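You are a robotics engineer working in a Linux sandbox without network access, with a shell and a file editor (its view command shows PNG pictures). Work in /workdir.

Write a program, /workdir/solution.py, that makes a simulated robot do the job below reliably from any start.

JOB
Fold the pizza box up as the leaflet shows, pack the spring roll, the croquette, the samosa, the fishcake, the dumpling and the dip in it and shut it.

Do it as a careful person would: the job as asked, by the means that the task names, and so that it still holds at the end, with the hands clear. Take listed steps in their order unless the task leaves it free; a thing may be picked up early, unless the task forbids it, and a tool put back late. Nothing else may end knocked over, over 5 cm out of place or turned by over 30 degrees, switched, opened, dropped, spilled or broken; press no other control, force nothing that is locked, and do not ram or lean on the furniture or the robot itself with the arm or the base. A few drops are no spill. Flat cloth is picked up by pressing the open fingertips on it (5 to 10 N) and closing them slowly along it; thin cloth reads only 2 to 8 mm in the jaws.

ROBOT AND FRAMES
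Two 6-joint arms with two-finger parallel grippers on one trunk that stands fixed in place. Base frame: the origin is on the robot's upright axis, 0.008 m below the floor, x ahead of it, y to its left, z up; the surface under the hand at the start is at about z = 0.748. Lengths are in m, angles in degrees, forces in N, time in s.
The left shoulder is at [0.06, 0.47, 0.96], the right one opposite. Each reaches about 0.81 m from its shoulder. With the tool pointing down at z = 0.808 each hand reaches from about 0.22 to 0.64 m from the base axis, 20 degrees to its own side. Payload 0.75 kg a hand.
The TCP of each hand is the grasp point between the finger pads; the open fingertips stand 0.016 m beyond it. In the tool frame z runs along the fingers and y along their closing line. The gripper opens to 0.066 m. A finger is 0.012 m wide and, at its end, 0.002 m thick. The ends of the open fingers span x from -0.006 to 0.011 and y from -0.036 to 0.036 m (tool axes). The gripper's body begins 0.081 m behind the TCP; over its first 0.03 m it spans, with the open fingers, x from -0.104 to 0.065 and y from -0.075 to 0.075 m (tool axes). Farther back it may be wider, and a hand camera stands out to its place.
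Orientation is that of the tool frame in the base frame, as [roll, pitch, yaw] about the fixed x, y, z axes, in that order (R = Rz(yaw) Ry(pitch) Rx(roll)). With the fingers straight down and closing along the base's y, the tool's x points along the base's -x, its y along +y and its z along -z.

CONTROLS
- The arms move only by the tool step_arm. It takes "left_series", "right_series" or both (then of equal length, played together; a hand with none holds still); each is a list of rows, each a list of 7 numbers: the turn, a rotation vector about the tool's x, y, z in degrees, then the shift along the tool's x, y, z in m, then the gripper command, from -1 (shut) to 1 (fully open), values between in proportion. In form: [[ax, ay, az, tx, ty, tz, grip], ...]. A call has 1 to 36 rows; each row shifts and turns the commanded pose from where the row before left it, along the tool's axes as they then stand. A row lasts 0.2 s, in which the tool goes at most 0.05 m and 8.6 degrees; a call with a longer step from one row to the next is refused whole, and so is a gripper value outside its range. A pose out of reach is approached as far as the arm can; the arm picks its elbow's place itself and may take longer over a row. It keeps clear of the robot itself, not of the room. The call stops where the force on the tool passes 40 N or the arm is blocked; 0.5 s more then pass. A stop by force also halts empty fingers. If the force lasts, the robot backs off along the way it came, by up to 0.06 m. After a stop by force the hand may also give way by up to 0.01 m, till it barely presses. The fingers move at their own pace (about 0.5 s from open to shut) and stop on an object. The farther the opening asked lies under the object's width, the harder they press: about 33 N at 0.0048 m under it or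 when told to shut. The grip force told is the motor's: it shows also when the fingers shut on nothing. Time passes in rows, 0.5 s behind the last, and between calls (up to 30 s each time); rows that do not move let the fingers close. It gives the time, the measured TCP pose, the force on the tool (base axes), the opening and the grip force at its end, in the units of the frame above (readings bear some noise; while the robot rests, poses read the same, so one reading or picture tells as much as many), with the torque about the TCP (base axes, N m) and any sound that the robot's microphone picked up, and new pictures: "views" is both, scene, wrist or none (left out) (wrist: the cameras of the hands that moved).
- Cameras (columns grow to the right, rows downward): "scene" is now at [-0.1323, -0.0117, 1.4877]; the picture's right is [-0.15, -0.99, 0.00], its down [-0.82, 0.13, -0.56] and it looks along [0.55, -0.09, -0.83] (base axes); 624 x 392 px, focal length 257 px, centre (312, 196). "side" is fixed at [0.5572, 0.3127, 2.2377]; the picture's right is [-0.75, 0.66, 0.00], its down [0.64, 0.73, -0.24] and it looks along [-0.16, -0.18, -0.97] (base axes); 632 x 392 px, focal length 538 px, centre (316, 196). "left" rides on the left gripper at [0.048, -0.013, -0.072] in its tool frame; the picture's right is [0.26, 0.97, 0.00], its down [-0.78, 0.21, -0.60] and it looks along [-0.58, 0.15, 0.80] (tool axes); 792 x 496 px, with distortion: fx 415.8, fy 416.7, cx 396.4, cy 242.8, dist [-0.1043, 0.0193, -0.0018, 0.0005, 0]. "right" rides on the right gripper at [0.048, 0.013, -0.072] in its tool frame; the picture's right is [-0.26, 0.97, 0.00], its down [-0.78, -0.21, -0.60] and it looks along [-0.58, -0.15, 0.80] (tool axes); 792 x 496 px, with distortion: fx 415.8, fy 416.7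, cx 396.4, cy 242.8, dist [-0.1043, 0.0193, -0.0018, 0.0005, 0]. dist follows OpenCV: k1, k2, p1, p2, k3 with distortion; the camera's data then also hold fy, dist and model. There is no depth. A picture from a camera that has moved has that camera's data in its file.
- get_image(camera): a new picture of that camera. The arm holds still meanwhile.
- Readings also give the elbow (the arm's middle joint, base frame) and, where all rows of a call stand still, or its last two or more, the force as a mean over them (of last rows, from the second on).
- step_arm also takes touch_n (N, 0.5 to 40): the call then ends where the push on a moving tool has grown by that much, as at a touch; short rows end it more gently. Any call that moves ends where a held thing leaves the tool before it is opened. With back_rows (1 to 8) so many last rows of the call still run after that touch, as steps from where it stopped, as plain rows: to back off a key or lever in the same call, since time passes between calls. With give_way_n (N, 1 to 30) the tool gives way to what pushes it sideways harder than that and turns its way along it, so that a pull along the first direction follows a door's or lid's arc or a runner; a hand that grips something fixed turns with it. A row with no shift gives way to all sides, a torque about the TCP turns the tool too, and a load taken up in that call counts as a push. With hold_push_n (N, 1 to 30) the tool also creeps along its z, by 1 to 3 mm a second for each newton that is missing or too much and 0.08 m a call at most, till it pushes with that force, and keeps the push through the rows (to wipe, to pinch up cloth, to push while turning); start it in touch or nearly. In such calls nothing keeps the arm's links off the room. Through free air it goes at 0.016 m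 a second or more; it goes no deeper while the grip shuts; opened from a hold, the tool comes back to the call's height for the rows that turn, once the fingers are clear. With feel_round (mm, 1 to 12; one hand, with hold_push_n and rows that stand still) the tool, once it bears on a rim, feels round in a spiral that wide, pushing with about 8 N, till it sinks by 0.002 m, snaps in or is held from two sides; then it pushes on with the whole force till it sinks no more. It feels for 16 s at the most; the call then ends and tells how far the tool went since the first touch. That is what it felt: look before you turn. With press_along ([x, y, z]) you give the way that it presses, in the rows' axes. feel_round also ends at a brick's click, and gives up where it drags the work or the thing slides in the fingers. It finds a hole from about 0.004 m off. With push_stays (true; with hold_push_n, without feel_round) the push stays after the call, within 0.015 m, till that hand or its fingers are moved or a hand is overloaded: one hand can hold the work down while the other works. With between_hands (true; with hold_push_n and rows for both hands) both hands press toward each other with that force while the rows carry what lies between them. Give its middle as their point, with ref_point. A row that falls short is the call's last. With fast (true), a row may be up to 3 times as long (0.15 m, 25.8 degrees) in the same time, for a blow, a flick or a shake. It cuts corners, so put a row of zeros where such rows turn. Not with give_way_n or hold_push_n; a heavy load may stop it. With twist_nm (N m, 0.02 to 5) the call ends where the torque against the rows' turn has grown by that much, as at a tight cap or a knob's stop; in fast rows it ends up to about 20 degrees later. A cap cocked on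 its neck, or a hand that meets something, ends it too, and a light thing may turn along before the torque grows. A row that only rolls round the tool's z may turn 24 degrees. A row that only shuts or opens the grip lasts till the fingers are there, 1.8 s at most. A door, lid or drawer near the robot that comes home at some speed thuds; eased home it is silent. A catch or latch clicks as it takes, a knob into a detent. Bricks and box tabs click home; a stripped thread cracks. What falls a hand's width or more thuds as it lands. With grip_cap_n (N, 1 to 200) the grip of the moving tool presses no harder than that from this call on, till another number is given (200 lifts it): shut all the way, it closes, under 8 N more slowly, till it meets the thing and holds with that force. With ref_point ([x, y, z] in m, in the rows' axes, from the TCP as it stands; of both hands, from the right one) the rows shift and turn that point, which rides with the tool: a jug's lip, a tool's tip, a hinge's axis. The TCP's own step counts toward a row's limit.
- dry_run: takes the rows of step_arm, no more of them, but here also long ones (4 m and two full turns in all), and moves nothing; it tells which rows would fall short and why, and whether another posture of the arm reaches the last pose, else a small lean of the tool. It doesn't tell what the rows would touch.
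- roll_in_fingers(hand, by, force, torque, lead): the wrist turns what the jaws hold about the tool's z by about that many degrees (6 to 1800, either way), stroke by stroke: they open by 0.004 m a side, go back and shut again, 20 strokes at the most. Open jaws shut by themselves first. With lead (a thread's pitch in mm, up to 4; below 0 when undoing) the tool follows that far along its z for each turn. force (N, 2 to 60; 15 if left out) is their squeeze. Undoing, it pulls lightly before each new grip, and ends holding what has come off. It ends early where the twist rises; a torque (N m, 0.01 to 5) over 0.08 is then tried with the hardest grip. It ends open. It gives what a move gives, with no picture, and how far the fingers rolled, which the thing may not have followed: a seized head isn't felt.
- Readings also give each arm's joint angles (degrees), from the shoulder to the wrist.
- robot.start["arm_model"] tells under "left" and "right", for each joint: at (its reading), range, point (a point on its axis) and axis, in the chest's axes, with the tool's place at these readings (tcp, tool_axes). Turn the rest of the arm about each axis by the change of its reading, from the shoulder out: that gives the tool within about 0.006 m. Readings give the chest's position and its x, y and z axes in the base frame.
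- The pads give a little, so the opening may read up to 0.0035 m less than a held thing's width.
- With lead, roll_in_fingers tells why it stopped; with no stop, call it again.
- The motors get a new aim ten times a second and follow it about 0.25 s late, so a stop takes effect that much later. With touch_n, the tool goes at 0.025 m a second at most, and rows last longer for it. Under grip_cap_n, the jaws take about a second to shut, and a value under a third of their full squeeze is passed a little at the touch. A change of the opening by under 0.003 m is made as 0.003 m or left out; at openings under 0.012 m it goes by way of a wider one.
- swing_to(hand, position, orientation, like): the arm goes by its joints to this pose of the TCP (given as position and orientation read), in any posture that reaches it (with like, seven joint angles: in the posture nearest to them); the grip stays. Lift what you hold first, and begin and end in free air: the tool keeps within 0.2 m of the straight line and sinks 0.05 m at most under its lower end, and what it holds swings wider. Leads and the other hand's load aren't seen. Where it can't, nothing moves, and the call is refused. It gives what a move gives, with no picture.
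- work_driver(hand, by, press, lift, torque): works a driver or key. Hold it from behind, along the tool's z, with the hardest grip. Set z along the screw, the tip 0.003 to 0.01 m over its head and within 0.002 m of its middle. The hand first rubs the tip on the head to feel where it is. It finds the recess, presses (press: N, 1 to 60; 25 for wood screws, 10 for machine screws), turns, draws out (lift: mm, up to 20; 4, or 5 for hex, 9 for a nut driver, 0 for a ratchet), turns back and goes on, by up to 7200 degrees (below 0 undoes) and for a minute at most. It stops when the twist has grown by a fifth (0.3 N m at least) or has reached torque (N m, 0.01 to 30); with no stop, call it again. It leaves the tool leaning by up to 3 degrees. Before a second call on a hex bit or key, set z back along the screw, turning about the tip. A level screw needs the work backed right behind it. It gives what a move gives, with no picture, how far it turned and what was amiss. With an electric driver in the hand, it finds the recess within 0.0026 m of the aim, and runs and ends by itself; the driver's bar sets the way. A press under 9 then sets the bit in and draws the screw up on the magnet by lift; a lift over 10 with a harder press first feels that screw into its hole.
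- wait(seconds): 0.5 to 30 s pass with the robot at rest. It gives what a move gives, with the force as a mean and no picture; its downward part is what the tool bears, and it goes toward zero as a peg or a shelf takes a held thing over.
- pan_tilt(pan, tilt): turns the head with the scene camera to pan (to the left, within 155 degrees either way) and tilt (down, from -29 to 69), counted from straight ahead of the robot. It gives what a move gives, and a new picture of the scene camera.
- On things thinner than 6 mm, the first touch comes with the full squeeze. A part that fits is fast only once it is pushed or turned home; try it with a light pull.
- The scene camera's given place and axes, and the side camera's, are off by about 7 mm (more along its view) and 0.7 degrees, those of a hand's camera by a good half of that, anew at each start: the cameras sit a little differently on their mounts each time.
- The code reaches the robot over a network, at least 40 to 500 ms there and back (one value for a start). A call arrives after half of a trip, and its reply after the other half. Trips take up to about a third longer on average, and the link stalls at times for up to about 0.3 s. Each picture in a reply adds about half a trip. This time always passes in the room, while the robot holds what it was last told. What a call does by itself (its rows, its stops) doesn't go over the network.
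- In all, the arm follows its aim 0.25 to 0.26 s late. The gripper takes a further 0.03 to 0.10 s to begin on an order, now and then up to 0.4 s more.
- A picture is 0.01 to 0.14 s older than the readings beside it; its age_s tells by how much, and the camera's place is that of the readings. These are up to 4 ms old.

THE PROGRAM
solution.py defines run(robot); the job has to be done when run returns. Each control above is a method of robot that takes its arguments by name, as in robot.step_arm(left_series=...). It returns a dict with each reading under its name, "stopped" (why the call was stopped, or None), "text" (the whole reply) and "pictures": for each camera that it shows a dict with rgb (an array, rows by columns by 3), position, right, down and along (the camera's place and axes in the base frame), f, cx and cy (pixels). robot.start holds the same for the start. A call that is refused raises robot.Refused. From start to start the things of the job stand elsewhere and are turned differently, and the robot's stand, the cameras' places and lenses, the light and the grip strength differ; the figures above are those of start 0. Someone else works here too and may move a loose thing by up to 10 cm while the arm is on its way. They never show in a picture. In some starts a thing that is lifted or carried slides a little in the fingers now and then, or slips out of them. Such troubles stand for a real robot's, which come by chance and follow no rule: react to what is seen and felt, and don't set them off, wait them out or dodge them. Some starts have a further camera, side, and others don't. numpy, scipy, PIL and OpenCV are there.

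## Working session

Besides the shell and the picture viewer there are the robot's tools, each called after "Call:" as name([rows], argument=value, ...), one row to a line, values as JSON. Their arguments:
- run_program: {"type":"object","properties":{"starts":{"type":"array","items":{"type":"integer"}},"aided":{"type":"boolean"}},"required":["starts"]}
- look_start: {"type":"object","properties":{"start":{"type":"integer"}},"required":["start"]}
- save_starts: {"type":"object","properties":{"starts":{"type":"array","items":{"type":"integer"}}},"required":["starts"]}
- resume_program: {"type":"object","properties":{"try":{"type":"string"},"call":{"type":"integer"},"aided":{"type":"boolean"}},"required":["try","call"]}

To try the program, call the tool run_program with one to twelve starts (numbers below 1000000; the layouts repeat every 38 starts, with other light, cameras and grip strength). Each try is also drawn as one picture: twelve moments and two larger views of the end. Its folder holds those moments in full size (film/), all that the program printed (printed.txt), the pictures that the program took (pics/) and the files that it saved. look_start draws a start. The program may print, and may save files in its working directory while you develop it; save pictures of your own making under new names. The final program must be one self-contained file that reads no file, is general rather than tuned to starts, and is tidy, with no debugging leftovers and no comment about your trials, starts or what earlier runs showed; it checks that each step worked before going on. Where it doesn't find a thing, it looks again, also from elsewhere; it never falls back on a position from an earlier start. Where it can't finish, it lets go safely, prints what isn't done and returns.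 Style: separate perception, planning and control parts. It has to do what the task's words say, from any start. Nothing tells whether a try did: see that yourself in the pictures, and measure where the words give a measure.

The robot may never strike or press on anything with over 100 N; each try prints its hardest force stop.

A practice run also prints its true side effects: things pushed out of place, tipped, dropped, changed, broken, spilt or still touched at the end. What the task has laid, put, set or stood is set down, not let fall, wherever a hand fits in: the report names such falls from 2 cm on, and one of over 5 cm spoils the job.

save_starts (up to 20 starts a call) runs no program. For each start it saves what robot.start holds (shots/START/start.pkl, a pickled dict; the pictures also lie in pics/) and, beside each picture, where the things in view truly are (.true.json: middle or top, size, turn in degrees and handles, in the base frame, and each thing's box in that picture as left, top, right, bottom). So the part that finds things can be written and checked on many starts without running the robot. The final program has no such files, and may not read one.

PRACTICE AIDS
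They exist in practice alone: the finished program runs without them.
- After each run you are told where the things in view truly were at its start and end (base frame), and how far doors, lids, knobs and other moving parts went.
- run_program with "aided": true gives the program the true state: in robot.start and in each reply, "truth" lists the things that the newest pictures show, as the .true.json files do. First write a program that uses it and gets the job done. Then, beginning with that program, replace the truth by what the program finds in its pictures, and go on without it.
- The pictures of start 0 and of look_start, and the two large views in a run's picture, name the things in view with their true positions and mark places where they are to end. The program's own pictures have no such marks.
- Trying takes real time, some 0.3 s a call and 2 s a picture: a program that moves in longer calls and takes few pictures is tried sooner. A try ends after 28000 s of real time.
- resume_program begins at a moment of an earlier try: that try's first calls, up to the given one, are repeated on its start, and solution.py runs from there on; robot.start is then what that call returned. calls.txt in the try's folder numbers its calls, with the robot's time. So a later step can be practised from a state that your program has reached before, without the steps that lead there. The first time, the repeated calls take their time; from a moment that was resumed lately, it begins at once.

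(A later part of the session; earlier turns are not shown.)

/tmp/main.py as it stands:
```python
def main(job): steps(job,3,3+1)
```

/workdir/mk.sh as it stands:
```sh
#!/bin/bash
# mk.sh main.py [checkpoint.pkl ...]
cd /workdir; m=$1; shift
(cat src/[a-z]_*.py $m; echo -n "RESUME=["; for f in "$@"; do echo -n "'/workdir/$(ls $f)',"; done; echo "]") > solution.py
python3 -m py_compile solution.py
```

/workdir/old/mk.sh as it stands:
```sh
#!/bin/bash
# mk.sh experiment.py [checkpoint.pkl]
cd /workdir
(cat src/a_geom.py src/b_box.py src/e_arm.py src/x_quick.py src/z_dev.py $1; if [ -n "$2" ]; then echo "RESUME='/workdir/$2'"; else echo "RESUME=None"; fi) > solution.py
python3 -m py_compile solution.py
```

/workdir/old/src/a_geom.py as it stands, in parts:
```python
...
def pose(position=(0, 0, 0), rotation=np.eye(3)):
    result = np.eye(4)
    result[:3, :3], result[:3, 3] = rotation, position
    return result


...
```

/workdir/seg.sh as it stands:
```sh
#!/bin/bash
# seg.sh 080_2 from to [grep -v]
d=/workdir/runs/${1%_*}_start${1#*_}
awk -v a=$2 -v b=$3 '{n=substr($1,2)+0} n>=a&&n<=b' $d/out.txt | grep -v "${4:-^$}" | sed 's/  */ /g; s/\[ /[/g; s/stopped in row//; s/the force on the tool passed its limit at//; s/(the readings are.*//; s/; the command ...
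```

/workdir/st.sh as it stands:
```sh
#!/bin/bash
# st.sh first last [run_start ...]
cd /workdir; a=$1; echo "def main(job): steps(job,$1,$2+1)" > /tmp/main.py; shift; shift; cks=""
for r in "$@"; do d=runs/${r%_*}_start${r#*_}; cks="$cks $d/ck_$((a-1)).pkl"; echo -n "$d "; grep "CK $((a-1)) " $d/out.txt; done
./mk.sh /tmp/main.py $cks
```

Call:
resume_program(try="081_start7", call=487, aided=true)

```text
start 7: the program ran to its end; ended at 1161 s after 82 calls; force stops 0; side effects: none; picture: runs/084_start7/film.png
truly, at the start (base frame, m): pizza box middle [0.337, 0.248, 0.744], turned -3.0 degrees; spring roll middle [0.348, -0.28, 0.764], turned -5.0 degrees; pizza box inside top [0.337, 0.249, 0.745], turned -3.0 degrees; croquette middle [0.398, -0.219, 0.765], turned -14.0 degrees; samosa middle [0.315, -0.192, 0.763], turned 1.0 degrees; fishcake middle [0.415, -0.141, 0.761], turned -9.0 degrees; dumpling middle [0.333, -0.113, 0.765], turned -17.0 degrees; dip middle [0.383, -0.05, 0.768], turned 6.0 degrees; chopping board middle [0.366, -0.164, 0.747], turned -9.0 degrees; pizza box front wall middle [0.33, 0.116, 0.744], turned to -0.0 degrees (shut 90.0, open 0.0); pizza box wall top middle [0.329, 0.087, 0.744], turned to -0.0 degrees (shut 90.0, open 0.0); pizza box inner wall middle [0.327, 0.058, 0.744], turned to 0.0 degrees (shut 90.0, open 0.0); pizza box right front ear middle [0.457, 0.109, 0.744], turned to -0.0 degrees (shut 90.0, open 0.0); pizza box left front ear middle [0.203, 0.122, 0.744], turned to -0.0 degrees (shut 90.0, open 0.0); pizza box right side middle [0.464, 0.241, 0.744], turned to 0.0 degrees (shut 90.0, open 0.0); pizza box left side middle [0.21, 0.254, 0.744], turned to 0.0 degrees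 (shut 90.0, open 0.0)
truly, at the end (base frame, m): pizza box middle [0.401, 0.251, 0.744], turned -9.0 degrees; spring roll middle [0.348, -0.28, 0.764], turned -5.0 degrees; pizza box inside top [0.401, 0.252, 0.745], turned -9.0 degrees; croquette middle [0.398, -0.219, 0.765], turned -14.0 degrees; samosa middle [0.315, -0.192, 0.763], turned 1.0 degrees; fishcake middle [0.415, -0.141, 0.761], turned -9.0 degrees; dumpling middle [0.333, -0.113, 0.765], turned -17.0 degrees; dip middle [0.383, -0.05, 0.768], turned 6.0 degrees; pizza box wall top middle [0.385, 0.148, 0.795], turned to 89.9 degrees (shut 90.0, open 0.0); pizza box inner wall middle [0.386, 0.152, 0.77], turned to 89.3 degrees (shut 90.0, open 0.0); pizza box front wall middle [0.385, 0.145, 0.769], turned to 89.4 degrees (shut 90.0, open 0.0); pizza box right front ear middle [0.457, 0.137, 0.77], turned to 89.6 degrees (shut 90.0, open 0.0); pizza box left front ear middle [0.314, 0.16, 0.77], turned to 89.6 degrees (shut 90.0, open 0.0); pizza box right side middle [0.502, 0.235, 0.769], turned to 89.2 degrees (shut 90.0, open 0.0); pizza box left side middle [0.301, 0.266, 0.769], turned to 89.2 degrees (shut 90.0, open 0.0); pizza box right back ear middle [0.489, 0.34, 0.77], turned to 93.1 degrees (shut 90.0, open 0.0)
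truly, parts that move: pizza box front wall turns from 90 (shut) to 0 (open) degrees: -0 at the start, -1.7 to 91.2 on the way, 89.4 at the end; pizza box wall top turns from 90 (shut) to 0 (open) degrees: -0 at the start, -0.1 to 98 on the way, 89.9 at the end; pizza box inner wall turns from 90 (shut) to 0 (open) degrees: 0 at the start, 0 to 105.6 on the way, 89.3 at the end; pizza box right front ear turns from 90 (shut) to 0 (open) degrees: -0 at the start, -17.3 to 155.9 on the way, 89.6 at the end; pizza box left front ear turns from 90 (shut) to 0 (open) degrees: -0 at the start, -9.8 to 158.1 on the way, 89.6 at the end; pizza box right side turns from 90 (shut) to 0 (open) degrees: 0 at the start, 0 to 143.2 on the way, 89.2 at the end; pizza box left side turns from 90 (shut) to 0 (open) degrees: 0 at the start, -0.1 to 140.6 on the way, 89.2 at the end; pizza box back wall turns from 90 (shut) to 0 (open) degrees: -0 at the start, -2.7 to 1.5 on the way, 0 at the end
```

```bash
cd /workdir && W=120 ./seg.sh 084_7 487 720 look | sed -E 's/ (nbe|fbe)9[0-9]//g'; OMP_NUM_THREADS=1 python3 dev/sim.py 2>&1 | cut -c1-110
```

```text
[507] ready r[-0.068,0] l[ns,-0.04,0,1] l[0.068,0] l[0,90]
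[514] snap 402 249 758 y-9 t4 bw2 ns87 nfe92 ffe92 F2,-2,-3 g1.8
[517] snap 403 251 758 y-8 t4 bw2 ns87 nfe92 ffe92 F0,0,2 g0.0
[521] snap 404 249 744 y-8 t0 fw8 wt4 iw4 nfe92 ffe92 F-1,0,0 g0.0
[523] snap 405 251 744 y-8 t0 fw40 wt27 iw9 nfe92 ffe92 F-4,-9,1 g0.0
[526] snap 405 251 744 y-7 t0 fw91 wt71 iw11 nfe111 ffe105 F-3,-8,6 g51.7
[535] snap 405 252 744 y-8 t0 fw88 wt87 iw13 nfe96 ffe101 F1,0,7 g43.7
[537] snap 405 252 744 y-8 t0 fw89 wt88 iw29 nfe94 fs92 ffe98 F-1,2,13 g39.8
[539] snap 406 251 744 y-8 t0 fw91 wt98 iw39 nfe92 ffe92 F-1,2,6 g35.2
[541] snap 406 251 744 y-9 t0 fw90 wt98 iw54 nfe92 ffe92 F-6,6,3 g29.7
[543] snap 410 250 744 y-11 t0 fw90 wt97 iw60 nfe91 ffe91 F-3,4,3 g30.4
[545] snap 409 251 744 y-10 t0 fw89 wt91 iw71 F-4,5,2 g23.5
[548] snap 404 249 745 y-9 t0 fw90 wt75 iw106 F7,-6,-2 g8.3
[550] snap 404 249 745 y-9 t0 fw90 wt75 iw105 F5,-5,-3 g8.7
[552] snap 402 251 744 y-9 t0 fw90 wt78 iw103 F0,-1,8 g9.0
[553] HEARD click, click
[554] snap 402 251 744 y-9 t0 fw90 wt80 iw100 F1,0,10 g9.0
[558] snap 402 250 744 y-9 t0 fw90 wt80 iw99 F0,0,-3 g66.0
[567] snap 402 250 744 y-9 t0 fw90 wt89 iw90 F1,-1,21 g0.0
[569] CK 3 t=1160 real=181
[569] CK end t=1160 real=181
0: fFo [39,19,4] nNo [35,17,0] eeeeRL2w2w1f2 [34,7,0] {r15r21r33r15r15r0}C 10s
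1: fFo [37,42,-20] nNo [35,22,8] ee [35,24,0] eeRL2w2w2f2 [33,9,-8] {r25r25r25r15r15r0}C 15s
2: nNo [39,29,-8] fFoeeeeR [41,22,-8] Lwwf [38,6,-8] {r15r25r25r15r15r0}C 8s
3: nNofFoe [39,21,0] eeeRLwwf [36,6,0] {r25r29r33r15r15r0}C 6s
4: fFon2N1oe [34,2,-16] eeeRLwwf{r15r15r15r0r0r0}C 2s
5: fFo [43,29,0] nNo [39,27,-8] eeeeR [39,22,0] Lwwf [34,14,0] {l15r15~l0r15~l0r25r25r15}C 9s
6: fFonNo [39,26,-8] eeeeR [39,22,0] Lwwf [36,12,0] {r33r0>l15r0>l15l25r25r15}C 10s
7: fFo [41,36,-24] nNoeee [40,25,-8] eRLwwf [33,19,-8] {r15>l0r0>l0r0>l0r0>l0l15l15}C 7s
8: nNo [38,20,8] fFoeeeeRLw [38,20,0] wf [35,6,-8] {r15r21r33r15r0r15}C 8s
9: fFo [39,20,-8] nN2oeeeeRLwwf [33,7,-8] {r15r21r33r15r0r0}C 4s
10: fF SLIDE[30,25,2] o [40,29,8] nNo [38,29,-8] eeeeR [39,22,0] Lwwf [36,14,8] {l0l28l33r33r0>l0r15}C 6s
11: nNo [39,27,-8] fFoeeeeR [40,21,-8] Lwwf [35,6,-8] {r15r25r33r15r0r0}C 8s
12: nNo [35,26,0] fFoeeeeRL2w2w2f2 [36,15,8] {l25r0>l15l25r0>l15l33r15}C 5s
13: nNo [36,24,16] fFo [39,26,-8] eeeeR2 [39,22,0] Lwwf [36,14,8] {r33r0>l0r0>l0l25r0>l0r15}C 10s
14: fFo [43,24,-8] nNoeeee [40,27,-8] R [40,22,0] Lwwf [34,16,0] {l15l33l15r33l25r15}C 9s
15: nN SLIDE[47,21,-25] o1 [49,17,40] fFo [50,22,-48] eee [49,22,-16] e [50,19,-40] R2 [49,16,0] Lwwf [44,9,-1
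16: fFo [41,35,-32] nNoeee [38,20,0] eRLwwf [34,7,0] {r15r21r33r15r15r0}C 8s
17: f1Fo [43,19,0] nNoe [38,20,0] eeeRLwwf [34,7,0] {r15r21r33r15r15r0}C 7s
18: nNo [35,25,0] fFoeeeeRL2w2w2f2 [33,7,-16] {r15r15r33r15r0r0}C 5s
19: fFo [41,22,-8] nNoeeeeRLwwf [33,7,-8] {r28~l0r21r25r15r0r0}C 6s
20:  SLIDE[30,29,-13] fFo [43,32,0] nNo [40,27,-8] eeee [38,29,-8] R [39,22,0] Lwwf [35,19,-8] {l0l28l25r0>l0r
21: f SLIDE[36,11,-10] Fo [43,19,0] nNoe [36,19,0] eeeRLwwf [34,7,0] {r29r21r33r15r15r0}C 8s
22: nNo [36,27,0] fFoeeeeR [38,24,0] Lwwf [36,7,0] {r15r29r33r15r15r0}C 10s
23: nNo [36,26,0] fFoeeeeR [39,22,0] Lwwf [39,6,-8] {r25r33r25r15r15r15}C 10s
24: nNo [35,25,0] fFoeeeeRL2w2w2f2 [34,7,0] {r21~l0r21r33r15r15r0}C 8s
25:  SLIDE[30,25,-7] fFo [41,35,-24] nNoeee [36,21,0] eRLwwf [33,9,-16] {r25r25r25r15r0r0}C 7s
26: nNo [38,29,-8] fFoeeeeR [39,22,-8] Lwwf [34,7,-8] {r15r21r25r15r0r0}C 9s
27: fFo [38,34,16] nN1o [36,25,0] eeeeRL1w1w1f1 [33,9,-8] {r15r25r25r15r15r0}C 6s
28: nNo [38,20,8] fFoeeeeRLw [38,20,0] wf [36,6,0] {r15r21r25r15r15r0}C 11s
29: nNo [35,25,0] fFoeeeeRL2w2w2f2 [36,6,0] {r28~l0r21r25r15r15r0}C 8s
30: fFo [41,14,8] nNoe [38,20,0] eeeRLwwf [34,7,0] {r15r21r33r15r15r25}C 11s
31: nNo [36,26,0] fFoeeeeR [39,22,0] Lwwf [43,2,0] {r15r29r25r15r15r0}C 14s
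32: fFon2Noe [39,22,0] eeeRLwwf [35,6,0] {r15r21r25r15r15r15}C 7s
33: fFo [44,25,-8] nNoeeeeR [44,20,-8] Lwwf [33,7,-8] {r15r21r25r15r0r0}C 11s
34: fFo [41,24,0] nNoeeeeRLwwf [34,7,0] {r15r21r33r15r15r0}C 5s
35: fFo [41,22,-8] nNoeeeeRLwwf [33,7,-8] {r15r21r33r15r0r0}C 7s
36: nNo [38,20,8] fFoeeeeRLw [39,20,0] wf [36,6,0] {r15r29r33r15r15r0}C 11s
37: fF1o [44,31,-8] nNo [38,29,-8] eeeeR [39,22,0] Lwwf [38,15,0] {r21>l0l21r0>l0l15l25l15}C 10s
```

```bash
cd /workdir && ./st.sh 0 14 && cat > ov.sh <<'E'
#!/bin/bash
# ov.sh 085
for d in /workdir/runs/$1_start*; do echo "== ${d#*runs/} $(grep -E "CK" $d/out.txt | sed -E 's/\[([0-9]+)\] CK ([0-9a-z]+) .*/\2:\1/' | tr '\n' ' ')"; grep -E "EXC|HEARD|GAVE|NOTE" $d/out.txt | sed -E "s/\('([a-z_A-Z<>]+)', [0-9]+\)/\1/g; s/stopped in row//; s/the force on the tool passed its limit at//; s/\(the readings are from after the stop\)//; s/; the commanded pose.*//" | cut -c1-170 | head -${2:-8}; done
E
chmod +x ov.sh
```

```text
(no output)
```

Call:
run_program(starts=[34,0,1,20,7,15], aided=true)

```text
start 34: the program ran to its end; ended at 2285 s after 1118 calls; force stops 0; side effects: none; picture: runs/085_start34/film.png
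truly, at the start (base frame, m): pizza box middle [0.336, 0.052, 0.743], turned 14.0 degrees; spring roll middle [0.534, -0.224, 0.763], turned 112.0 degrees; pizza box inside top [0.336, 0.053, 0.744], turned 14.0 degrees; croquette middle [0.457, -0.206, 0.764], turned 103.0 degrees; samosa middle [0.469, -0.292, 0.761], turned 118.0 degrees; fishcake middle [0.379, -0.226, 0.76], turned 108.0 degrees; dumpling middle [0.39, -0.311, 0.764], turned 100.0 degrees; dip middle [0.311, -0.294, 0.767], turned 123.0 degrees; chopping board middle [0.421, -0.259, 0.746], turned 108.0 degrees; pizza box left side middle [0.213, 0.021, 0.743], turned to 0.0 degrees (shut 90.0, open 0.0); pizza box inner wall middle [0.382, -0.132, 0.743], turned to 0.0 degrees (shut 90.0, open 0.0); pizza box front wall middle [0.368, -0.077, 0.743], turned to -0.0 degrees (shut 90.0, open 0.0); pizza box left front ear middle [0.245, -0.107, 0.743], turned to -0.0 degrees (shut 90.0, open 0.0); pizza box wall top middle [0.375, -0.105, 0.743], turned to -0.0 degrees (shut 90.0, open 0.0); pizza box back wall middle [0.305, 0.18, 0.743], turned to -0.0 degrees (shut 90.0, open 0.0); pizza box left back ear middle [0.181, 0.149, 0.743], turned to 0.0 degrees (shut 90.0, open 0.0)
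truly, at the end (base frame, m): pizza box middle [0.341, 0.079, 0.743], turned 1.0 degrees; spring roll middle [0.285, 0.109, 0.756], turned -83.0 degrees; pizza box inside top [0.341, 0.08, 0.744], turned 1.0 degrees; croquette middle [0.392, 0.095, 0.757], turned 87.0 degrees; samosa middle [0.341, 0.142, 0.754], turned -27.0 degrees; fishcake middle [0.338, 0.077, 0.753], turned 105.0 degrees; dumpling middle [0.38, 0.034, 0.757], turned 100.0 degrees; dip middle [0.306, 0.033, 0.76], turned 123.0 degrees; chopping board middle [0.423, -0.264, 0.746], turned 107.0 degrees; pizza box left back ear middle [0.266, 0.181, 0.768], turned to 89.8 degrees (shut 90.0, open 0.0); pizza box back wall middle [0.339, 0.186, 0.768], turned to 87.6 degrees (shut 90.0, open 0.0); pizza box lid middle [0.34, 0.086, 0.793], turned to 92.5 degrees (shut 90.0, open 0.0)
truly, parts that move: pizza box left side turns from 90 (shut) to 0 (open) degrees: 0 at the start, -0.1 to 140.7 on the way, 90.1 at the end; pizza box inner wall turns from 90 (shut) to 0 (open) degrees: 0 at the start, -0.2 to 108.5 on the way, 89.4 at the end; pizza box front wall turns from 90 (shut) to 0 (open) degrees: -0 at the start, -0.1 to 91.3 on the way, 89.4 at the end; pizza box left front ear turns from 90 (shut) to 0 (open) degrees: -0 at the start, -10 to 159.1 on the way, 89.6 at the end; pizza box wall top turns from 90 (shut) to 0 (open) degrees: -0 at the start, -0.1 to 97.5 on the way, 89.8 at the end; pizza box back wall turns from 90 (shut) to 0 (open) degrees: -0 at the start, -9.9 to 90.6 on the way, 87.6 at the end; pizza box left back ear turns from 90 (shut) to 0 (open) degrees: 0 at the start, -11.9 to 158.5 on the way, 89.8 at the end; pizza box lid turns from 90 (shut) to 0 (open) degrees: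 -0 at the start, -1.6 to 92.5 on the way, 92.5 at the end

start 0: the program ran to its end; ended at 2095 s after 1138 calls; force stops 0; side effects: none; picture: runs/085_start0/film.png
truly, at the start (base frame, m): pizza box middle [0.317, 0.192, 0.75], turned 21.0 degrees; spring roll middle [0.489, -0.351, 0.77], turned 4.0 degrees; pizza box inside top [0.316, 0.194, 0.751], turned 21.0 degrees; croquette middle [0.529, -0.283, 0.771], turned -5.0 degrees; samosa middle [0.444, -0.268, 0.768], turned 10.0 degrees; fishcake middle [0.535, -0.203, 0.767], turned 0.0 degrees; dumpling middle [0.45, -0.188, 0.771], turned -8.0 degrees; dip middle [0.49, -0.118, 0.774], turned 15.0 degrees; pizza box front wall middle [0.365, 0.069, 0.75], turned to -0.0 degrees (shut 90.0, open 0.0); pizza box wall top middle [0.375, 0.042, 0.75], turned to -0.0 degrees (shut 90.0, open 0.0); pizza box inner wall middle [0.386, 0.016, 0.75], turned to 0.0 degrees (shut 90.0, open 0.0); pizza box left front ear middle [0.247, 0.023, 0.75], turned to -0.0 degrees (shut 90.0, open 0.0); pizza box right front ear middle [0.483, 0.115, 0.75], turned to -0.0 degrees (shut 90.0, open 0.0); pizza box left side middle [0.198, 0.146, 0.75], turned to 0.0 degrees (shut 90.0, open 0.0); pizza box right side middle [0.435, 0.239, 0.75], turned to 0.0 degrees (shut 90.0, open 0.0); chopping board middle [0.489, -0.233, 0.753], turned 0.0 degrees
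truly, at the end (base frame, m): pizza box middle [0.354, 0.076, 0.75], turned 3.0 degrees; spring roll middle [0.302, 0.108, 0.763], turned -87.0 degrees; pizza box inside top [0.354, 0.078, 0.751], turned 3.0 degrees; croquette middle [0.414, 0.081, 0.764], turned -94.0 degrees; samosa middle [0.351, 0.141, 0.761], turned -29.0 degrees; fishcake middle [0.343, 0.069, 0.76], turned 2.0 degrees; dumpling middle [0.394, 0.024, 0.764], turned -8.0 degrees; dip middle [0.318, 0.028, 0.767], turned 18.0 degrees; pizza box back wall middle [0.348, 0.183, 0.775], turned to 88.2 degrees (shut 90.0, open 0.0); pizza box right back ear middle [0.422, 0.182, 0.776], turned to 93.1 degrees (shut 90.0, open 0.0); chopping board middle [0.49, -0.232, 0.753], turned 0.0 degrees; pizza box lid middle [0.354, 0.083, 0.802], turned to 91.0 degrees (shut 90.0, open 0.0)
truly, parts that move: pizza box front wall turns from 90 (shut) to 0 (open) degrees: -0 at the start, -0.1 to 91.3 on the way, 89.4 at the end; pizza box wall top turns from 90 (shut) to 0 (open) degrees: -0 at the start, -0.1 to 97.9 on the way, 89 at the end; pizza box inner wall turns from 90 (shut) to 0 (open) degrees: 0 at the start, 0 to 106.7 on the way, 90.2 at the end; pizza box left front ear turns from 90 (shut) to 0 (open) degrees: -0 at the start, -9 to 159.5 on the way, 89.6 at the end; pizza box right front ear turns from 90 (shut) to 0 (open) degrees: -0 at the start, -14.3 to 159.1 on the way, 89.6 at the end; pizza box left side turns from 90 (shut) to 0 (open) degrees: 0 at the start, -0.1 to 140.3 on the way, 90 at the end; pizza box right side turns from 90 (shut) to 0 (open) degrees: 0 at the start, -0.1 to 142.7 on the way, 89.2 at the end; pizza box back wall turns from 90 (shut) to 0 (open) degrees: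 -0 at the start, -9.2 to 90.6 on the way, 88.2 at the end
Trying to fold the sides up: the far side does not stay folded

start 1: the program ran to its end; ended at 1843 s after 1080 calls; force stops 1, the hardest at 40 N; side effects: none; picture: runs/085_start1/film.png
truly, at the start (base frame, m): pizza box middle [0.328, 0.188, 0.75], turned 16.0 degrees; spring roll middle [0.446, -0.078, 0.771], turned -150.0 degrees; pizza box inside top [0.328, 0.19, 0.752], turned 16.0 degrees; croquette middle [0.44, -0.157, 0.772], turned -159.0 degrees; samosa middle [0.523, -0.132, 0.769], turned -144.0 degrees; fishcake middle [0.471, -0.231, 0.768], turned -154.0 degrees; dumpling middle [0.554, -0.207, 0.772], turned -162.0 degrees; dip middle [0.549, -0.287, 0.774], turned -139.0 degrees; chopping board middle [0.498, -0.184, 0.754], turned -154.0 degrees; pizza box left front ear middle [0.242, 0.026, 0.75], turned to -0.0 degrees (shut 90.0, open 0.0); pizza box front wall middle [0.364, 0.061, 0.75], turned to -0.0 degrees (shut 90.0, open 0.0); pizza box left side middle [0.206, 0.154, 0.75], turned to 0.0 degrees (shut 90.0, open 0.0); pizza box wall top middle [0.372, 0.033, 0.75], turned to -0.0 degrees (shut 90.0, open 0.0); pizza box inner wall middle [0.379, 0.006, 0.75], turned to 0.0 degrees (shut 90.0, open 0.0); pizza box right front ear middle [0.486, 0.095, 0.75], turned to -0.0 degrees (shut 90.0, open 0.0); pizza box left back ear middle [0.17, 0.281, 0.75], turned to 0.0 degrees (shut 90.0, open 0.0)
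truly, at the end (base frame, m): pizza box middle [0.308, 0.077, 0.75], turned -8.0 degrees; spring roll middle [0.265, 0.117, 0.764], turned -98.0 degrees; pizza box inside top [0.309, 0.078, 0.752], turned -8.0 degrees; croquette middle [0.365, 0.083, 0.765], turned -101.0 degrees; samosa middle [0.328, 0.129, 0.762], turned -128.0 degrees; fishcake middle [0.303, 0.071, 0.761], turned -164.0 degrees; dumpling middle [0.341, 0.026, 0.765], turned -173.0 degrees; dip middle [0.264, 0.038, 0.767], turned -147.0 degrees; pizza box left back ear middle [0.251, 0.188, 0.776], turned to 92.8 degrees (shut 90.0, open 0.0); pizza box back wall middle [0.323, 0.183, 0.776], turned to 88.0 degrees (shut 90.0, open 0.0); pizza box right back ear middle [0.395, 0.167, 0.776], turned to 92.2 degrees (shut 90.0, open 0.0); pizza box lid middle [0.309, 0.083, 0.805], turned to 90.2 degrees (shut 90.0, open 0.0); chopping board middle [0.498, -0.184, 0.754], turned -154.0 degrees; pizza box left lid wing middle [0.214, 0.093, 0.784], turned to 93.2 degrees (shut 90.0, open 0.0); pizza box leaflet middle [0.637, 0.267, 0.882], turned -89.0 degrees; pizza box left side middle [0.208, 0.091, 0.776], turned to 90.2 degrees (shut 90.0, open 0.0)
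truly, parts that move: pizza box left front ear turns from 90 (shut) to 0 (open) degrees: -0 at the start, -10.2 to 159.3 on the way, 89.6 at the end; pizza box front wall turns from 90 (shut) to 0 (open) degrees: -0 at the start, -3.7 to 91.5 on the way, 89.5 at the end; pizza box left side turns from 90 (shut) to 0 (open) degrees: 0 at the start, -0.1 to 140 on the way, 90.2 at the end; pizza box wall top turns from 90 (shut) to 0 (open) degrees: -0 at the start, -0 to 97.8 on the way, 84.2 at the end; pizza box inner wall turns from 90 (shut) to 0 (open) degrees: 0 at the start, 0 to 105.1 on the way, 95 at the end; pizza box right front ear turns from 90 (shut) to 0 (open) degrees: -0 at the start, -10.9 to 154.4 on the way, 89.6 at the end; pizza box left back ear turns from 90 (shut) to 0 (open) degrees: 0 at the start, -8.8 to 159.1 on the way, 92.8 at the end; pizza box back wall turns from 90 (shut) to 0 (open) degrees: -0 at the start, -10 to 90.6 on the way, 88 at the end
Trying to fold the sides up: the left arm was stopped in row 10 (left hand): the force on the tool passed its limit at 40 N (the readings are from after the stop); the commanded pose is now the measured one

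start 20: the program ran to its end; ended at 2701 s after 1375 calls; force stops 1, the hardest at 40 N; side effects: none; picture: runs/085_start20/film.png
truly, at the start (base frame, m): pizza box middle [0.358, 0.299, 0.733], turned -13.0 degrees; spring roll middle [0.331, -0.034, 0.753], turned -137.0 degrees; pizza box inside top [0.358, 0.3, 0.734], turned -13.0 degrees; croquette middle [0.343, -0.112, 0.754], turned -146.0 degrees; samosa middle [0.419, -0.069, 0.751], turned -131.0 degrees; fishcake middle [0.39, -0.177, 0.75], turned -141.0 degrees; dumpling middle [0.465, -0.134, 0.754], turned -149.0 degrees; dip middle [0.479, -0.214, 0.757], turned -126.0 degrees; chopping board middle [0.406, -0.125, 0.736], turned -141.0 degrees; pizza box inner wall middle [0.317, 0.114, 0.733], turned to 0.0 degrees (shut 90.0, open 0.0); pizza box wall top middle [0.323, 0.141, 0.733], turned to -0.0 degrees (shut 90.0, open 0.0); pizza box front wall middle [0.329, 0.17, 0.733], turned to -0.0 degrees (shut 90.0, open 0.0); pizza box left front ear middle [0.205, 0.197, 0.733], turned to -0.0 degrees (shut 90.0, open 0.0); pizza box right front ear middle [0.453, 0.142, 0.733], turned to -0.0 degrees (shut 90.0, open 0.0); pizza box left side middle [0.234, 0.326, 0.733], turned to 0.0 degrees (shut 90.0, open 0.0); pizza box right side middle [0.482, 0.271, 0.733], turned to 0.0 degrees (shut 90.0, open 0.0)
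truly, at the end (base frame, m): pizza box middle [0.361, 0.187, 0.733], turned -9.0 degrees; spring roll middle [0.314, 0.225, 0.746], turned -98.0 degrees; pizza box inside top [0.361, 0.189, 0.734], turned -9.0 degrees; croquette middle [0.415, 0.194, 0.747], turned -98.0 degrees; samosa middle [0.37, 0.234, 0.744], turned 111.0 degrees; fishcake middle [0.363, 0.181, 0.743], turned -119.0 degrees; dumpling middle [0.393, 0.132, 0.747], turned -127.0 degrees; dip middle [0.317, 0.148, 0.75], turned -134.0 degrees; pizza box left back ear middle [0.305, 0.301, 0.758], turned to 89.7 degrees (shut 90.0, open 0.0); pizza box back wall middle [0.378, 0.294, 0.758], turned to 87.6 degrees (shut 90.0, open 0.0); pizza box lid middle [0.362, 0.194, 0.782], turned to 93.1 degrees (shut 90.0, open 0.0); pizza box right back ear middle [0.449, 0.278, 0.758], turned to 89.8 degrees (shut 90.0, open 0.0); pizza box left lid wing middle [0.267, 0.206, 0.762], turned to 93.1 degrees (shut 90.0, open 0.0); pizza box left side middle [0.26, 0.203, 0.758], turned to 89.5 degrees (shut 90.0, open 0.0); pizza box right lid wing middle [0.456, 0.176, 0.762], turned to 92.7 degrees (shut 90.0, open 0.0); pizza box right side middle [0.461, 0.172, 0.758], turned to 89.5 degrees (shut 90.0, open 0.0)
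truly, parts that move: pizza box inner wall turns from 90 (shut) to 0 (open) degrees: 0 at the start, 0 to 106.6 on the way, 90 at the end; pizza box wall top turns from 90 (shut) to 0 (open) degrees: -0 at the start, -0 to 97.3 on the way, 89.2 at the end; pizza box front wall turns from 90 (shut) to 0 (open) degrees: -0 at the start, -6.3 to 91.8 on the way, 89.4 at the end; pizza box left front ear turns from 90 (shut) to 0 (open) degrees: -0 at the start, -8.1 to 158 on the way, 89.6 at the end; pizza box right front ear turns from 90 (shut) to 0 (open) degrees: -0 at the start, -8.6 to 158.2 on the way, 89.6 at the end; pizza box left side turns from 90 (shut) to 0 (open) degrees: 0 at the start, -0.1 to 139.3 on the way, 89.5 at the end; pizza box right side turns from 90 (shut) to 0 (open) degrees: 0 at the start, -0.1 to 140.1 on the way, 89.5 at the end; pizza box back wall turns from 90 (shut) to 0 (open) degrees: -0 at the start, -1.1 to 90.6 on the way, 87.6 at the end
Trying to fold the sides up: there is no place to which the box can be moved for the next step
Trying to roll the front wall over: the left arm was stopped in row 3 (left hand): the force on the tool passed its limit at 40 N (the readings are from after the stop) (hand on the other arm); the commanded pose is now the measured one

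start 7: the program ran to its end; ended at 2193 s after 1080 calls; force stops 0; side effects: none; picture: runs/085_start7/film.png
truly, at the start (base frame, m): pizza box middle [0.337, 0.248, 0.744], turned -3.0 degrees; spring roll middle [0.348, -0.28, 0.764], turned -5.0 degrees; pizza box inside top [0.337, 0.249, 0.745], turned -3.0 degrees; croquette middle [0.398, -0.219, 0.765], turned -14.0 degrees; samosa middle [0.315, -0.192, 0.763], turned 1.0 degrees; fishcake middle [0.415, -0.141, 0.761], turned -9.0 degrees; dumpling middle [0.333, -0.113, 0.765], turned -17.0 degrees; dip middle [0.383, -0.05, 0.768], turned 6.0 degrees; chopping board middle [0.366, -0.164, 0.747], turned -9.0 degrees; pizza box front wall middle [0.33, 0.116, 0.744], turned to -0.0 degrees (shut 90.0, open 0.0); pizza box wall top middle [0.329, 0.087, 0.744], turned to -0.0 degrees (shut 90.0, open 0.0); pizza box inner wall middle [0.327, 0.058, 0.744], turned to 0.0 degrees (shut 90.0, open 0.0); pizza box right front ear middle [0.457, 0.109, 0.744], turned to -0.0 degrees (shut 90.0, open 0.0); pizza box left front ear middle [0.203, 0.122, 0.744], turned to -0.0 degrees (shut 90.0, open 0.0); pizza box right side middle [0.464, 0.241, 0.744], turned to 0.0 degrees (shut 90.0, open 0.0); pizza box left side middle [0.21, 0.254, 0.744], turned to 0.0 degrees (shut 90.0, open 0.0)
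truly, at the end (base frame, m): pizza box middle [0.316, 0.185, 0.744], turned -9.0 degrees; spring roll middle [0.272, 0.226, 0.757], turned 81.0 degrees; pizza box inside top [0.317, 0.187, 0.745], turned -9.0 degrees; croquette middle [0.37, 0.199, 0.758], turned -98.0 degrees; samosa middle [0.329, 0.239, 0.756], turned -9.0 degrees; fishcake middle [0.319, 0.179, 0.754], turned -18.0 degrees; dumpling middle [0.346, 0.134, 0.758], turned -86.0 degrees; dip middle [0.274, 0.145, 0.761], turned -2.0 degrees; pizza box left back ear middle [0.26, 0.298, 0.769], turned to 89.6 degrees (shut 90.0, open 0.0); pizza box back wall middle [0.332, 0.292, 0.769], turned to 87.6 degrees (shut 90.0, open 0.0); pizza box right back ear middle [0.404, 0.277, 0.77], turned to 89.5 degrees (shut 90.0, open 0.0); pizza box lid middle [0.317, 0.192, 0.796], turned to 91.7 degrees (shut 90.0, open 0.0); pizza box left lid wing middle [0.222, 0.203, 0.776], turned to 93.3 degrees (shut 90.0, open 0.0); pizza box left side middle [0.216, 0.2, 0.769], turned to 90.7 degrees (shut 90.0, open 0.0); pizza box right lid wing middle [0.412, 0.174, 0.776], turned to 91.3 degrees (shut 90.0, open 0.0); pizza box right side middle [0.417, 0.17, 0.769], turned to 89.6 degrees (shut 90.0, open 0.0)
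truly, parts that move: pizza box front wall turns from 90 (shut) to 0 (open) degrees: -0 at the start, -4.6 to 91.5 on the way, 89.5 at the end; pizza box wall top turns from 90 (shut) to 0 (open) degrees: -0 at the start, -0.1 to 97.1 on the way, 92.8 at the end; pizza box inner wall turns from 90 (shut) to 0 (open) degrees: 0 at the start, 0 to 106.6 on the way, 86.4 at the end; pizza box right front ear turns from 90 (shut) to 0 (open) degrees: -0 at the start, -15.8 to 156.7 on the way, 89.6 at the end; pizza box left front ear turns from 90 (shut) to 0 (open) degrees: -0 at the start, -9.7 to 157.8 on the way, 89.6 at the end; pizza box right side turns from 90 (shut) to 0 (open) degrees: 0 at the start, 0 to 143.1 on the way, 89.6 at the end; pizza box left side turns from 90 (shut) to 0 (open) degrees: 0 at the start, 0 to 140.6 on the way, 90.7 at the end; pizza box back wall turns from 90 (shut) to 0 (open) degrees: -0 at the start, -0.8 to 90.6 on the way, 87.6 at the end

start 15: the program ran to its end; ended at 2585 s after 1389 calls; force stops 1, the hardest at 41 N; side effects: none; picture: runs/085_start15/film.png
truly, at the start (base frame, m): pizza box middle [0.563, 0.196, 0.733], turned -25.0 degrees; spring roll middle [0.281, -0.101, 0.753], turned -136.0 degrees; pizza box inside top [0.564, 0.197, 0.734], turned -25.0 degrees; croquette middle [0.294, -0.178, 0.754], turned -145.0 degrees; samosa middle [0.369, -0.135, 0.752], turned -130.0 degrees; fishcake middle [0.341, -0.243, 0.75], turned -140.0 degrees; dumpling middle [0.416, -0.201, 0.754], turned -148.0 degrees; dip middle [0.43, -0.28, 0.757], turned -125.0 degrees; pizza box left front ear middle [0.392, 0.129, 0.733], turned to -0.0 degrees (shut 90.0, open 0.0); chopping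 board middle [0.357, -0.191, 0.736], turned -140.0 degrees; pizza box wall top middle [0.495, 0.049, 0.733], turned to -0.0 degrees (shut 90.0, open 0.0); pizza box inner wall middle [0.484, 0.024, 0.733], turned to 0.0 degrees (shut 90.0, open 0.0); pizza box front wall middle [0.507, 0.076, 0.733], turned to -0.0 degrees (shut 90.0, open 0.0); pizza box left side middle [0.447, 0.249, 0.733], turned to 0.0 degrees (shut 90.0, open 0.0); pizza box right front ear middle [0.623, 0.022, 0.733], turned to -0.0 degrees (shut 90.0, open 0.0); pizza box left back ear middle [0.503, 0.369, 0.733], turned to 0.0 degrees (shut 90.0, open 0.0)
truly, at the end (base frame, m): pizza box middle [0.443, 0.09, 0.733], turned 12.0 degrees; spring roll middle [0.382, 0.114, 0.746], turned 105.0 degrees; pizza box inside top [0.442, 0.092, 0.734], turned 12.0 degrees; croquette middle [0.494, 0.113, 0.747], turned -77.0 degrees; samosa middle [0.428, 0.141, 0.745], turned 101.0 degrees; fishcake middle [0.442, 0.086, 0.743], turned -158.0 degrees; dumpling middle [0.488, 0.051, 0.747], turned -136.0 degrees; dip middle [0.412, 0.038, 0.75], turned -114.0 degrees; pizza box left back ear middle [0.35, 0.177, 0.758], turned to 90.1 degrees (shut 90.0, open 0.0); pizza box back wall middle [0.421, 0.196, 0.758], turned to 87.7 degrees (shut 90.0, open 0.0); chopping board middle [0.357, -0.192, 0.736], turned -140.0 degrees; pizza box right back ear middle [0.493, 0.206, 0.758], turned to 90.2 degrees (shut 90.0, open 0.0)
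truly, parts that move: pizza box left front ear turns from 90 (shut) to 0 (open) degrees: -0 at the start, -11.3 to 157.9 on the way, 89.6 at the end; pizza box wall top turns from 90 (shut) to 0 (open) degrees: -0 at the start, -0.1 to 98 on the way, 89.5 at the end; pizza box inner wall turns from 90 (shut) to 0 (open) degrees: 0 at the start, 0 to 108.8 on the way, 89.7 at the end; pizza box front wall turns from 90 (shut) to 0 (open) degrees: -0 at the start, -1.5 to 91.3 on the way, 89.4 at the end; pizza box left side turns from 90 (shut) to 0 (open) degrees: 0 at the start, 0 to 141.3 on the way, 89.3 at the end; pizza box right front ear turns from 90 (shut) to 0 (open) degrees: -0 at the start, -12.7 to 158.9 on the way, 89.6 at the end; pizza box left back ear turns from 90 (shut) to 0 (open) degrees: 0 at the start, -13.2 to 159.4 on the way, 90.1 at the end; pizza box back wall turns from 90 (shut) to 0 (open) degrees: -0 at the start, -2.7 to 90.6 on the way, 87.7 at the end
```

```bash
cd /workdir; ./ov.sh 085
```

```text
== 085_start0 0:62 1:518 2:677 3:759 4:823 5:867 6:886 7:908 8:931 9:961 10:984 11:1008 12:1036 13:1056 14:1138 end:1138 
[289] EXC [fold_sides, bends] Setback('the far side does not stay folded')
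[743] HEARD click, click
== 085_start1 0:62 1:434 2:563 3:649 4:712 5:759 6:780 7:801 8:827 9:854 10:876 11:897 12:968 13:993 14:1080 end:1080 
[207] EXC [fold_sides, overfold, move, follow] Setback('the left arm was  10 (left hand):  40 N 
[632] HEARD click, click
== 085_start15 0:59 1:385 2:552 3:787 4:867 5:931 6:951 7:977 8:1002 9:1098 10:1126 11:1174 12:1223 13:1267 14:1389 end:1389 
[782] HEARD click, click
== 085_start20 0:62 1:565 2:696 3:885 4:970 5:1016 6:1037 7:1058 8:1086 9:1115 10:1142 11:1189 12:1245 13:1271 14:1375 end:1375 
[253] EXC [fold_sides, pry_up, get_ready, move_box, find_move] Setback('there is no place to which the box can be moved for the next step')
[765] EXC [fold_front, pinch_front, move, follow] Setback('the left arm was  3 (left hand):  40 N  (hand on the other arm)
[865] HEARD click, click
== 085_start34 0:61 1:433 2:576 3:663 4:726 5:789 6:813 7:835 8:865 9:890 10:964 11:988 12:1011 13:1033 14:1118 end:1118 
[658] HEARD click, click
== 085_start7 0:62 1:379 2:527 3:607 4:675 5:718 6:737 7:763 8:813 9:860 10:916 11:944 12:972 13:998 14:1080 end:1080 
[593] HEARD click, click
[653] NOTE the left forearm leant on something, up to 11 N 
```

View /workdir/runs/085_start1/film.png

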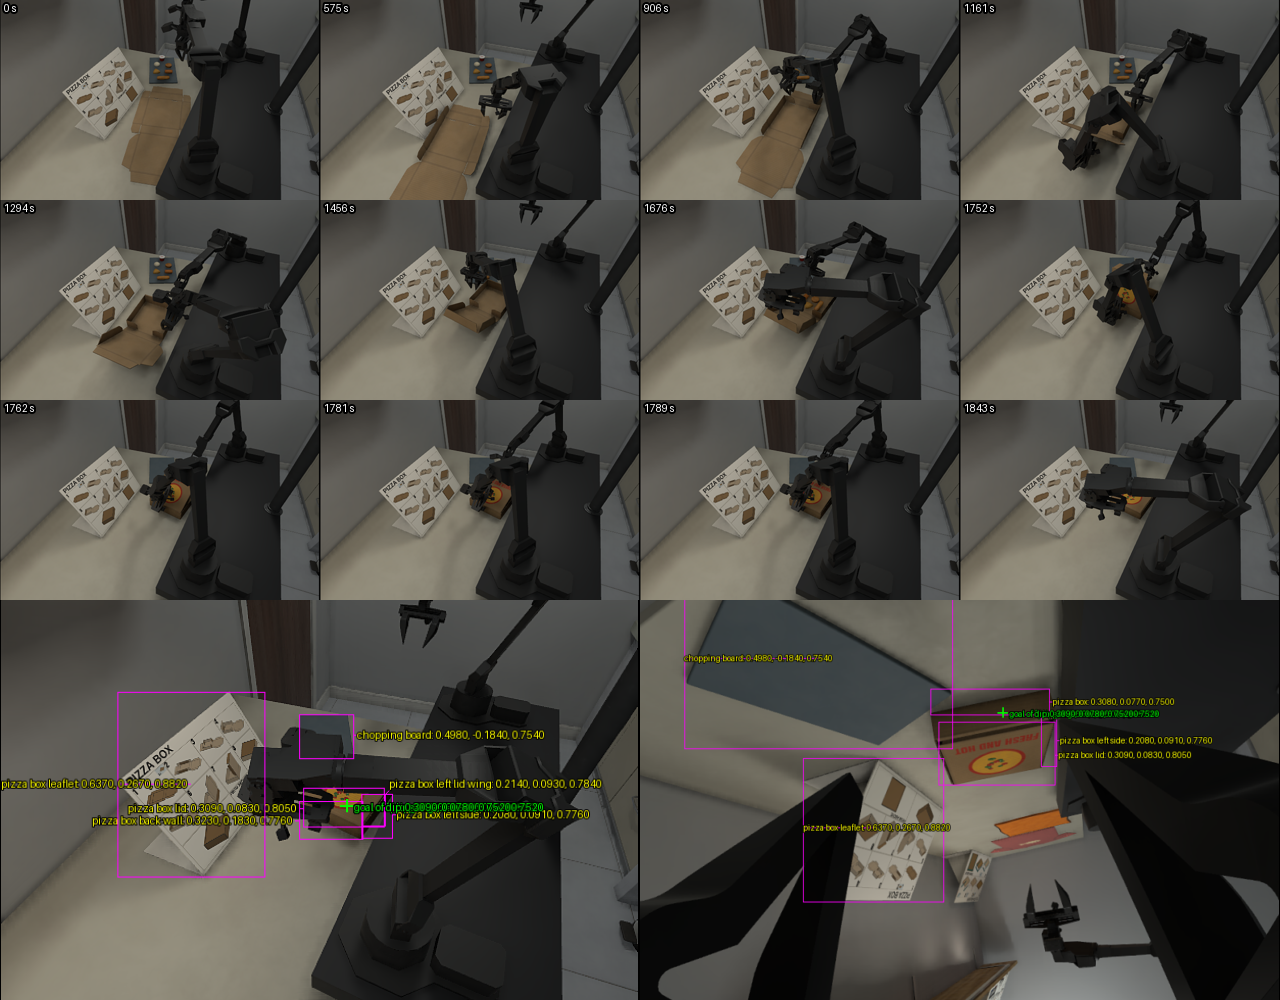

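```bash
cd /workdir; rm -rf old/src_085; cp -r src old/src_085; W=125 ./seg.sh 085_0 62 345 "t0$"; echo; W=125 ./seg.sh 085_1 145 250 "t0$"
```

```text
[62] survey box 320 195 y21.7 err 3 3 1 0.7 t0 leaf 544 184 2 off [-0.9 0.3 -0.3 3. -1.2 -1.6] [-0.3 -0.6 -0. 2.2 -1.1 0. ] d
[62] CK 0 t=131 real=118
[67] ready l[fbe,0,0,1] l[fs,0.1,9,1]
[81] [-2 g62.4 f5 F18][5 g61.2 f7 F21][13 g60.8 f6 F21][21 g60.2 f6 F20][29 g59.4 f6 F15][38 g58.0 f5 F16]
[82] snap 318 194 750 y22 t0 fbe44 F-8,4,15 g57.8
[90] look 2 box 325 192 y21.2 err 5 2 1 0.2 t0 fbe=22/22
[95] ready l[fs,0.1,9,1]
[112] [-2 g60.0 f12 F23][5 g59.6 f13 F22][13 g58.8 f12 F25][21 g57.6 f12 F24][29 g50.2 f4 F19][38 g46.8 f12 F18]
[113] snap 320 189 750 y21 t0 fs36 fbe37 F0,0,18 g46.8
[121] look 4 box 324 192 y21.8 err 5 3 1 0.8 t0 fs=17/17
[126] ready l[fs,0,0,1]
[141] [-1 g56.8 f12 F15][6 g48.4 f7 F14][14 g45.6 f12 F14][22 g45.2 f12 F15][30 g45.2 f12 F17][38 g45.2 f12 F20]
[142] snap 314 188 750 y21 t0 fs58 fbe22 F-3,1,19 g44.8
[150] look 6 box 321 191 y22.1 err 4 2 1 0.1 t0 fs=32/31
[150] ready l[fs,0,0,1]
[163] [-1 g53.4 f7 F20][6 g44.4 f3 F22][14 g34.8 f2 F21][22 g32.2 f1 F17][30 g32.8 f4 F25][38 g30.8 f0 F17]
[164] snap 312 186 750 y21 t0 fbe22 F1,0,18 g30.8
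[172] look 7 box 314 191 y21.4 err 4 3 1 0.4 t0 fs=54/53
[177] ready l[fs,0,0,1]
[183] grip gap 0.0068
[184] STOPPED  10 (left hand): the held thing left the tool
[189] snap 255 167 750 y20 t0 fs26 fbe22 F0,3,1 g0.0
[196] look 9 box 277 173 y22.8 err 5 3 1 0.8 t0 fs=60/41 !fbe=0/22
[201] look 10 box 284 175 y22.5 err 12 5 1 0.5 t0 !fs=60/41 !fbe=0/22
[201] ready l[fs,-0.05,0,1]
[208] grip gap 0.004
[209] STOPPED  6 (left hand): the held thing left the tool
[214] snap 212 152 750 y17 t0 fs25 fbe22 F-2,5,4 g0.0
[221] look 11 box 214 154 y16.6 err 3 2 1 0.6 t0 fs=39/40 !fbe=0/22
[226] look 12 box 214 153 y16.6 err 3 1 1 0.6 t0 !fbe=0/22
[226] ready l[fs,-0.04,0,1]
[238] [-1 g50.8 f1 F24][6 g40.8 f1 F18][13 g35.2 f0 F17][21 g35.2 f0 F16][28 g35.8 f2 F23][36 g35.6 f1 F21]
[239] snap 214 150 750 y16 t0 bw-2 fs102 fbe20 F-4,0,19 g35.6
[247] look 13 box 224 156 y17.5 err 4 2 1 0.5 t0 fs=59/59 !fbe=0/19
[247] MOVE l[fs,0.05,0,1] to 375 362 16
[252] look 14 box 224 157 y17.5 err 4 3 1 0.5 t0 !fbe=0/19
[270] look 15 box 363 363 y17.7 err 5 5 1 -0.3 t0 fs=62/59 !fbe=0/19
[270] ready l[fs,0.05,0,1]
[277] grip gap 0.0056
[282] snap 357 349 750 y20 t0 fs97 fbe16 F-2,2,31 g10.0
[289] look 16 box 358 353 y20.0 err 4 4 1 -0.0 t0 fs=61/59 !fbe=0/18
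[289] EXC [('fold_sides', 2079), ('bends', 2006)] Setback('the far side does not stay folded')
[300] look 17 box 359 351 y20.0 err 5 2 1 0.0 t0 !fbe=0/18
[305] look 18 box 359 353 y19.9 err 5 4 1 -0.1 t0 !fbe=0/18
[305] ready l[fs,0.05,0,1]
[312] grip gap 0.004
[317] snap 361 347 750 y21 t0 fs143 ffe-14 fbe-17 F0,0,10 g2.0
[324] look 19 box 364 356 y19.8 err 4 5 1 -0.2 t0 fs=85/85
[324] MOVE l[fs,-0.05,0,-1] to 388 362 -24
[342] look 21 box 388 362 y-23.7 err 6 4 1 0.3 t0 fs=85/85

[146] look 6 box 330 181 y16.9 err 4 -3 2 -0.1 t0 fs=27/26 !fbe=21/28
[146] ready l[fs,0.07,0,1]
[161] [-1 g60.6 f13 F19][6 g59.0 f11 F21][14 g51.0 f7 F15][22 g44.2 f6 F15][30 g41.3 f13 F18][38 g40.8 f12 F22]
[162] snap 320 182 750 y17 t0 fs68 fbe28 F-1,0,20 g40.6
[170] look 7 box 324 179 y17.0 err 4 -3 2 0.0 t0 fs=39/38 !fbe=21/28
[175] look 8 box 324 178 y17.0 err 4 -4 2 0.0 t0 !fbe=21/28
[175] ready l[fs,0.04,0,1]
[187] [-1 g51.2 f4 F20][6 g41.1 f0 F16][14 g35.1 f0 F15][22 g35.4 f0 F15][30 g35.6 f0 F23][38 g34.1 f3 F21]
[188] snap 319 182 750 y17 t0 fs94 fbe28 F-2,0,19 g34.1
[196] look 9 box 325 180 y17.5 err 3 -4 2 -0.5 t0 fs=54/54 !fbe=21/28
[201] look 10 box 325 181 y17.5 err 3 -3 2 -0.5 t0 !fbe=21/28
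[201] ready l[fs,0.05,0,1]
[206] grip gap 0.0073
[207] STOPPED  10 (left hand):  40 N 
[207] EXC [('fold_sides', 2085), ('overfold', 2069), ('move', 1712), ('follow', 1689)] Setback('the left arm was  10 (left ha
[218] look 11 box 312 166 y18.4 err 4 -3 1 -0.6 t0 fs=58/56 !fbe=21/28
[223] look 12 box 312 166 y18.4 err 4 -3 1 -0.6 t0 !fbe=21/28
[223] ready l[fs,0,0,1]
[233] grip gap 0.0057
[238] snap 313 160 750 y20 t0 fs141 ffe-11 fbe-12 F-2,0,9 g2.1
[245] look 13 box 320 162 y20.0 err 3 -3 2 0.0 t0 fs=81/81
[245] MOVE l[fs,0.05,30,-1] to 388 400 8
```

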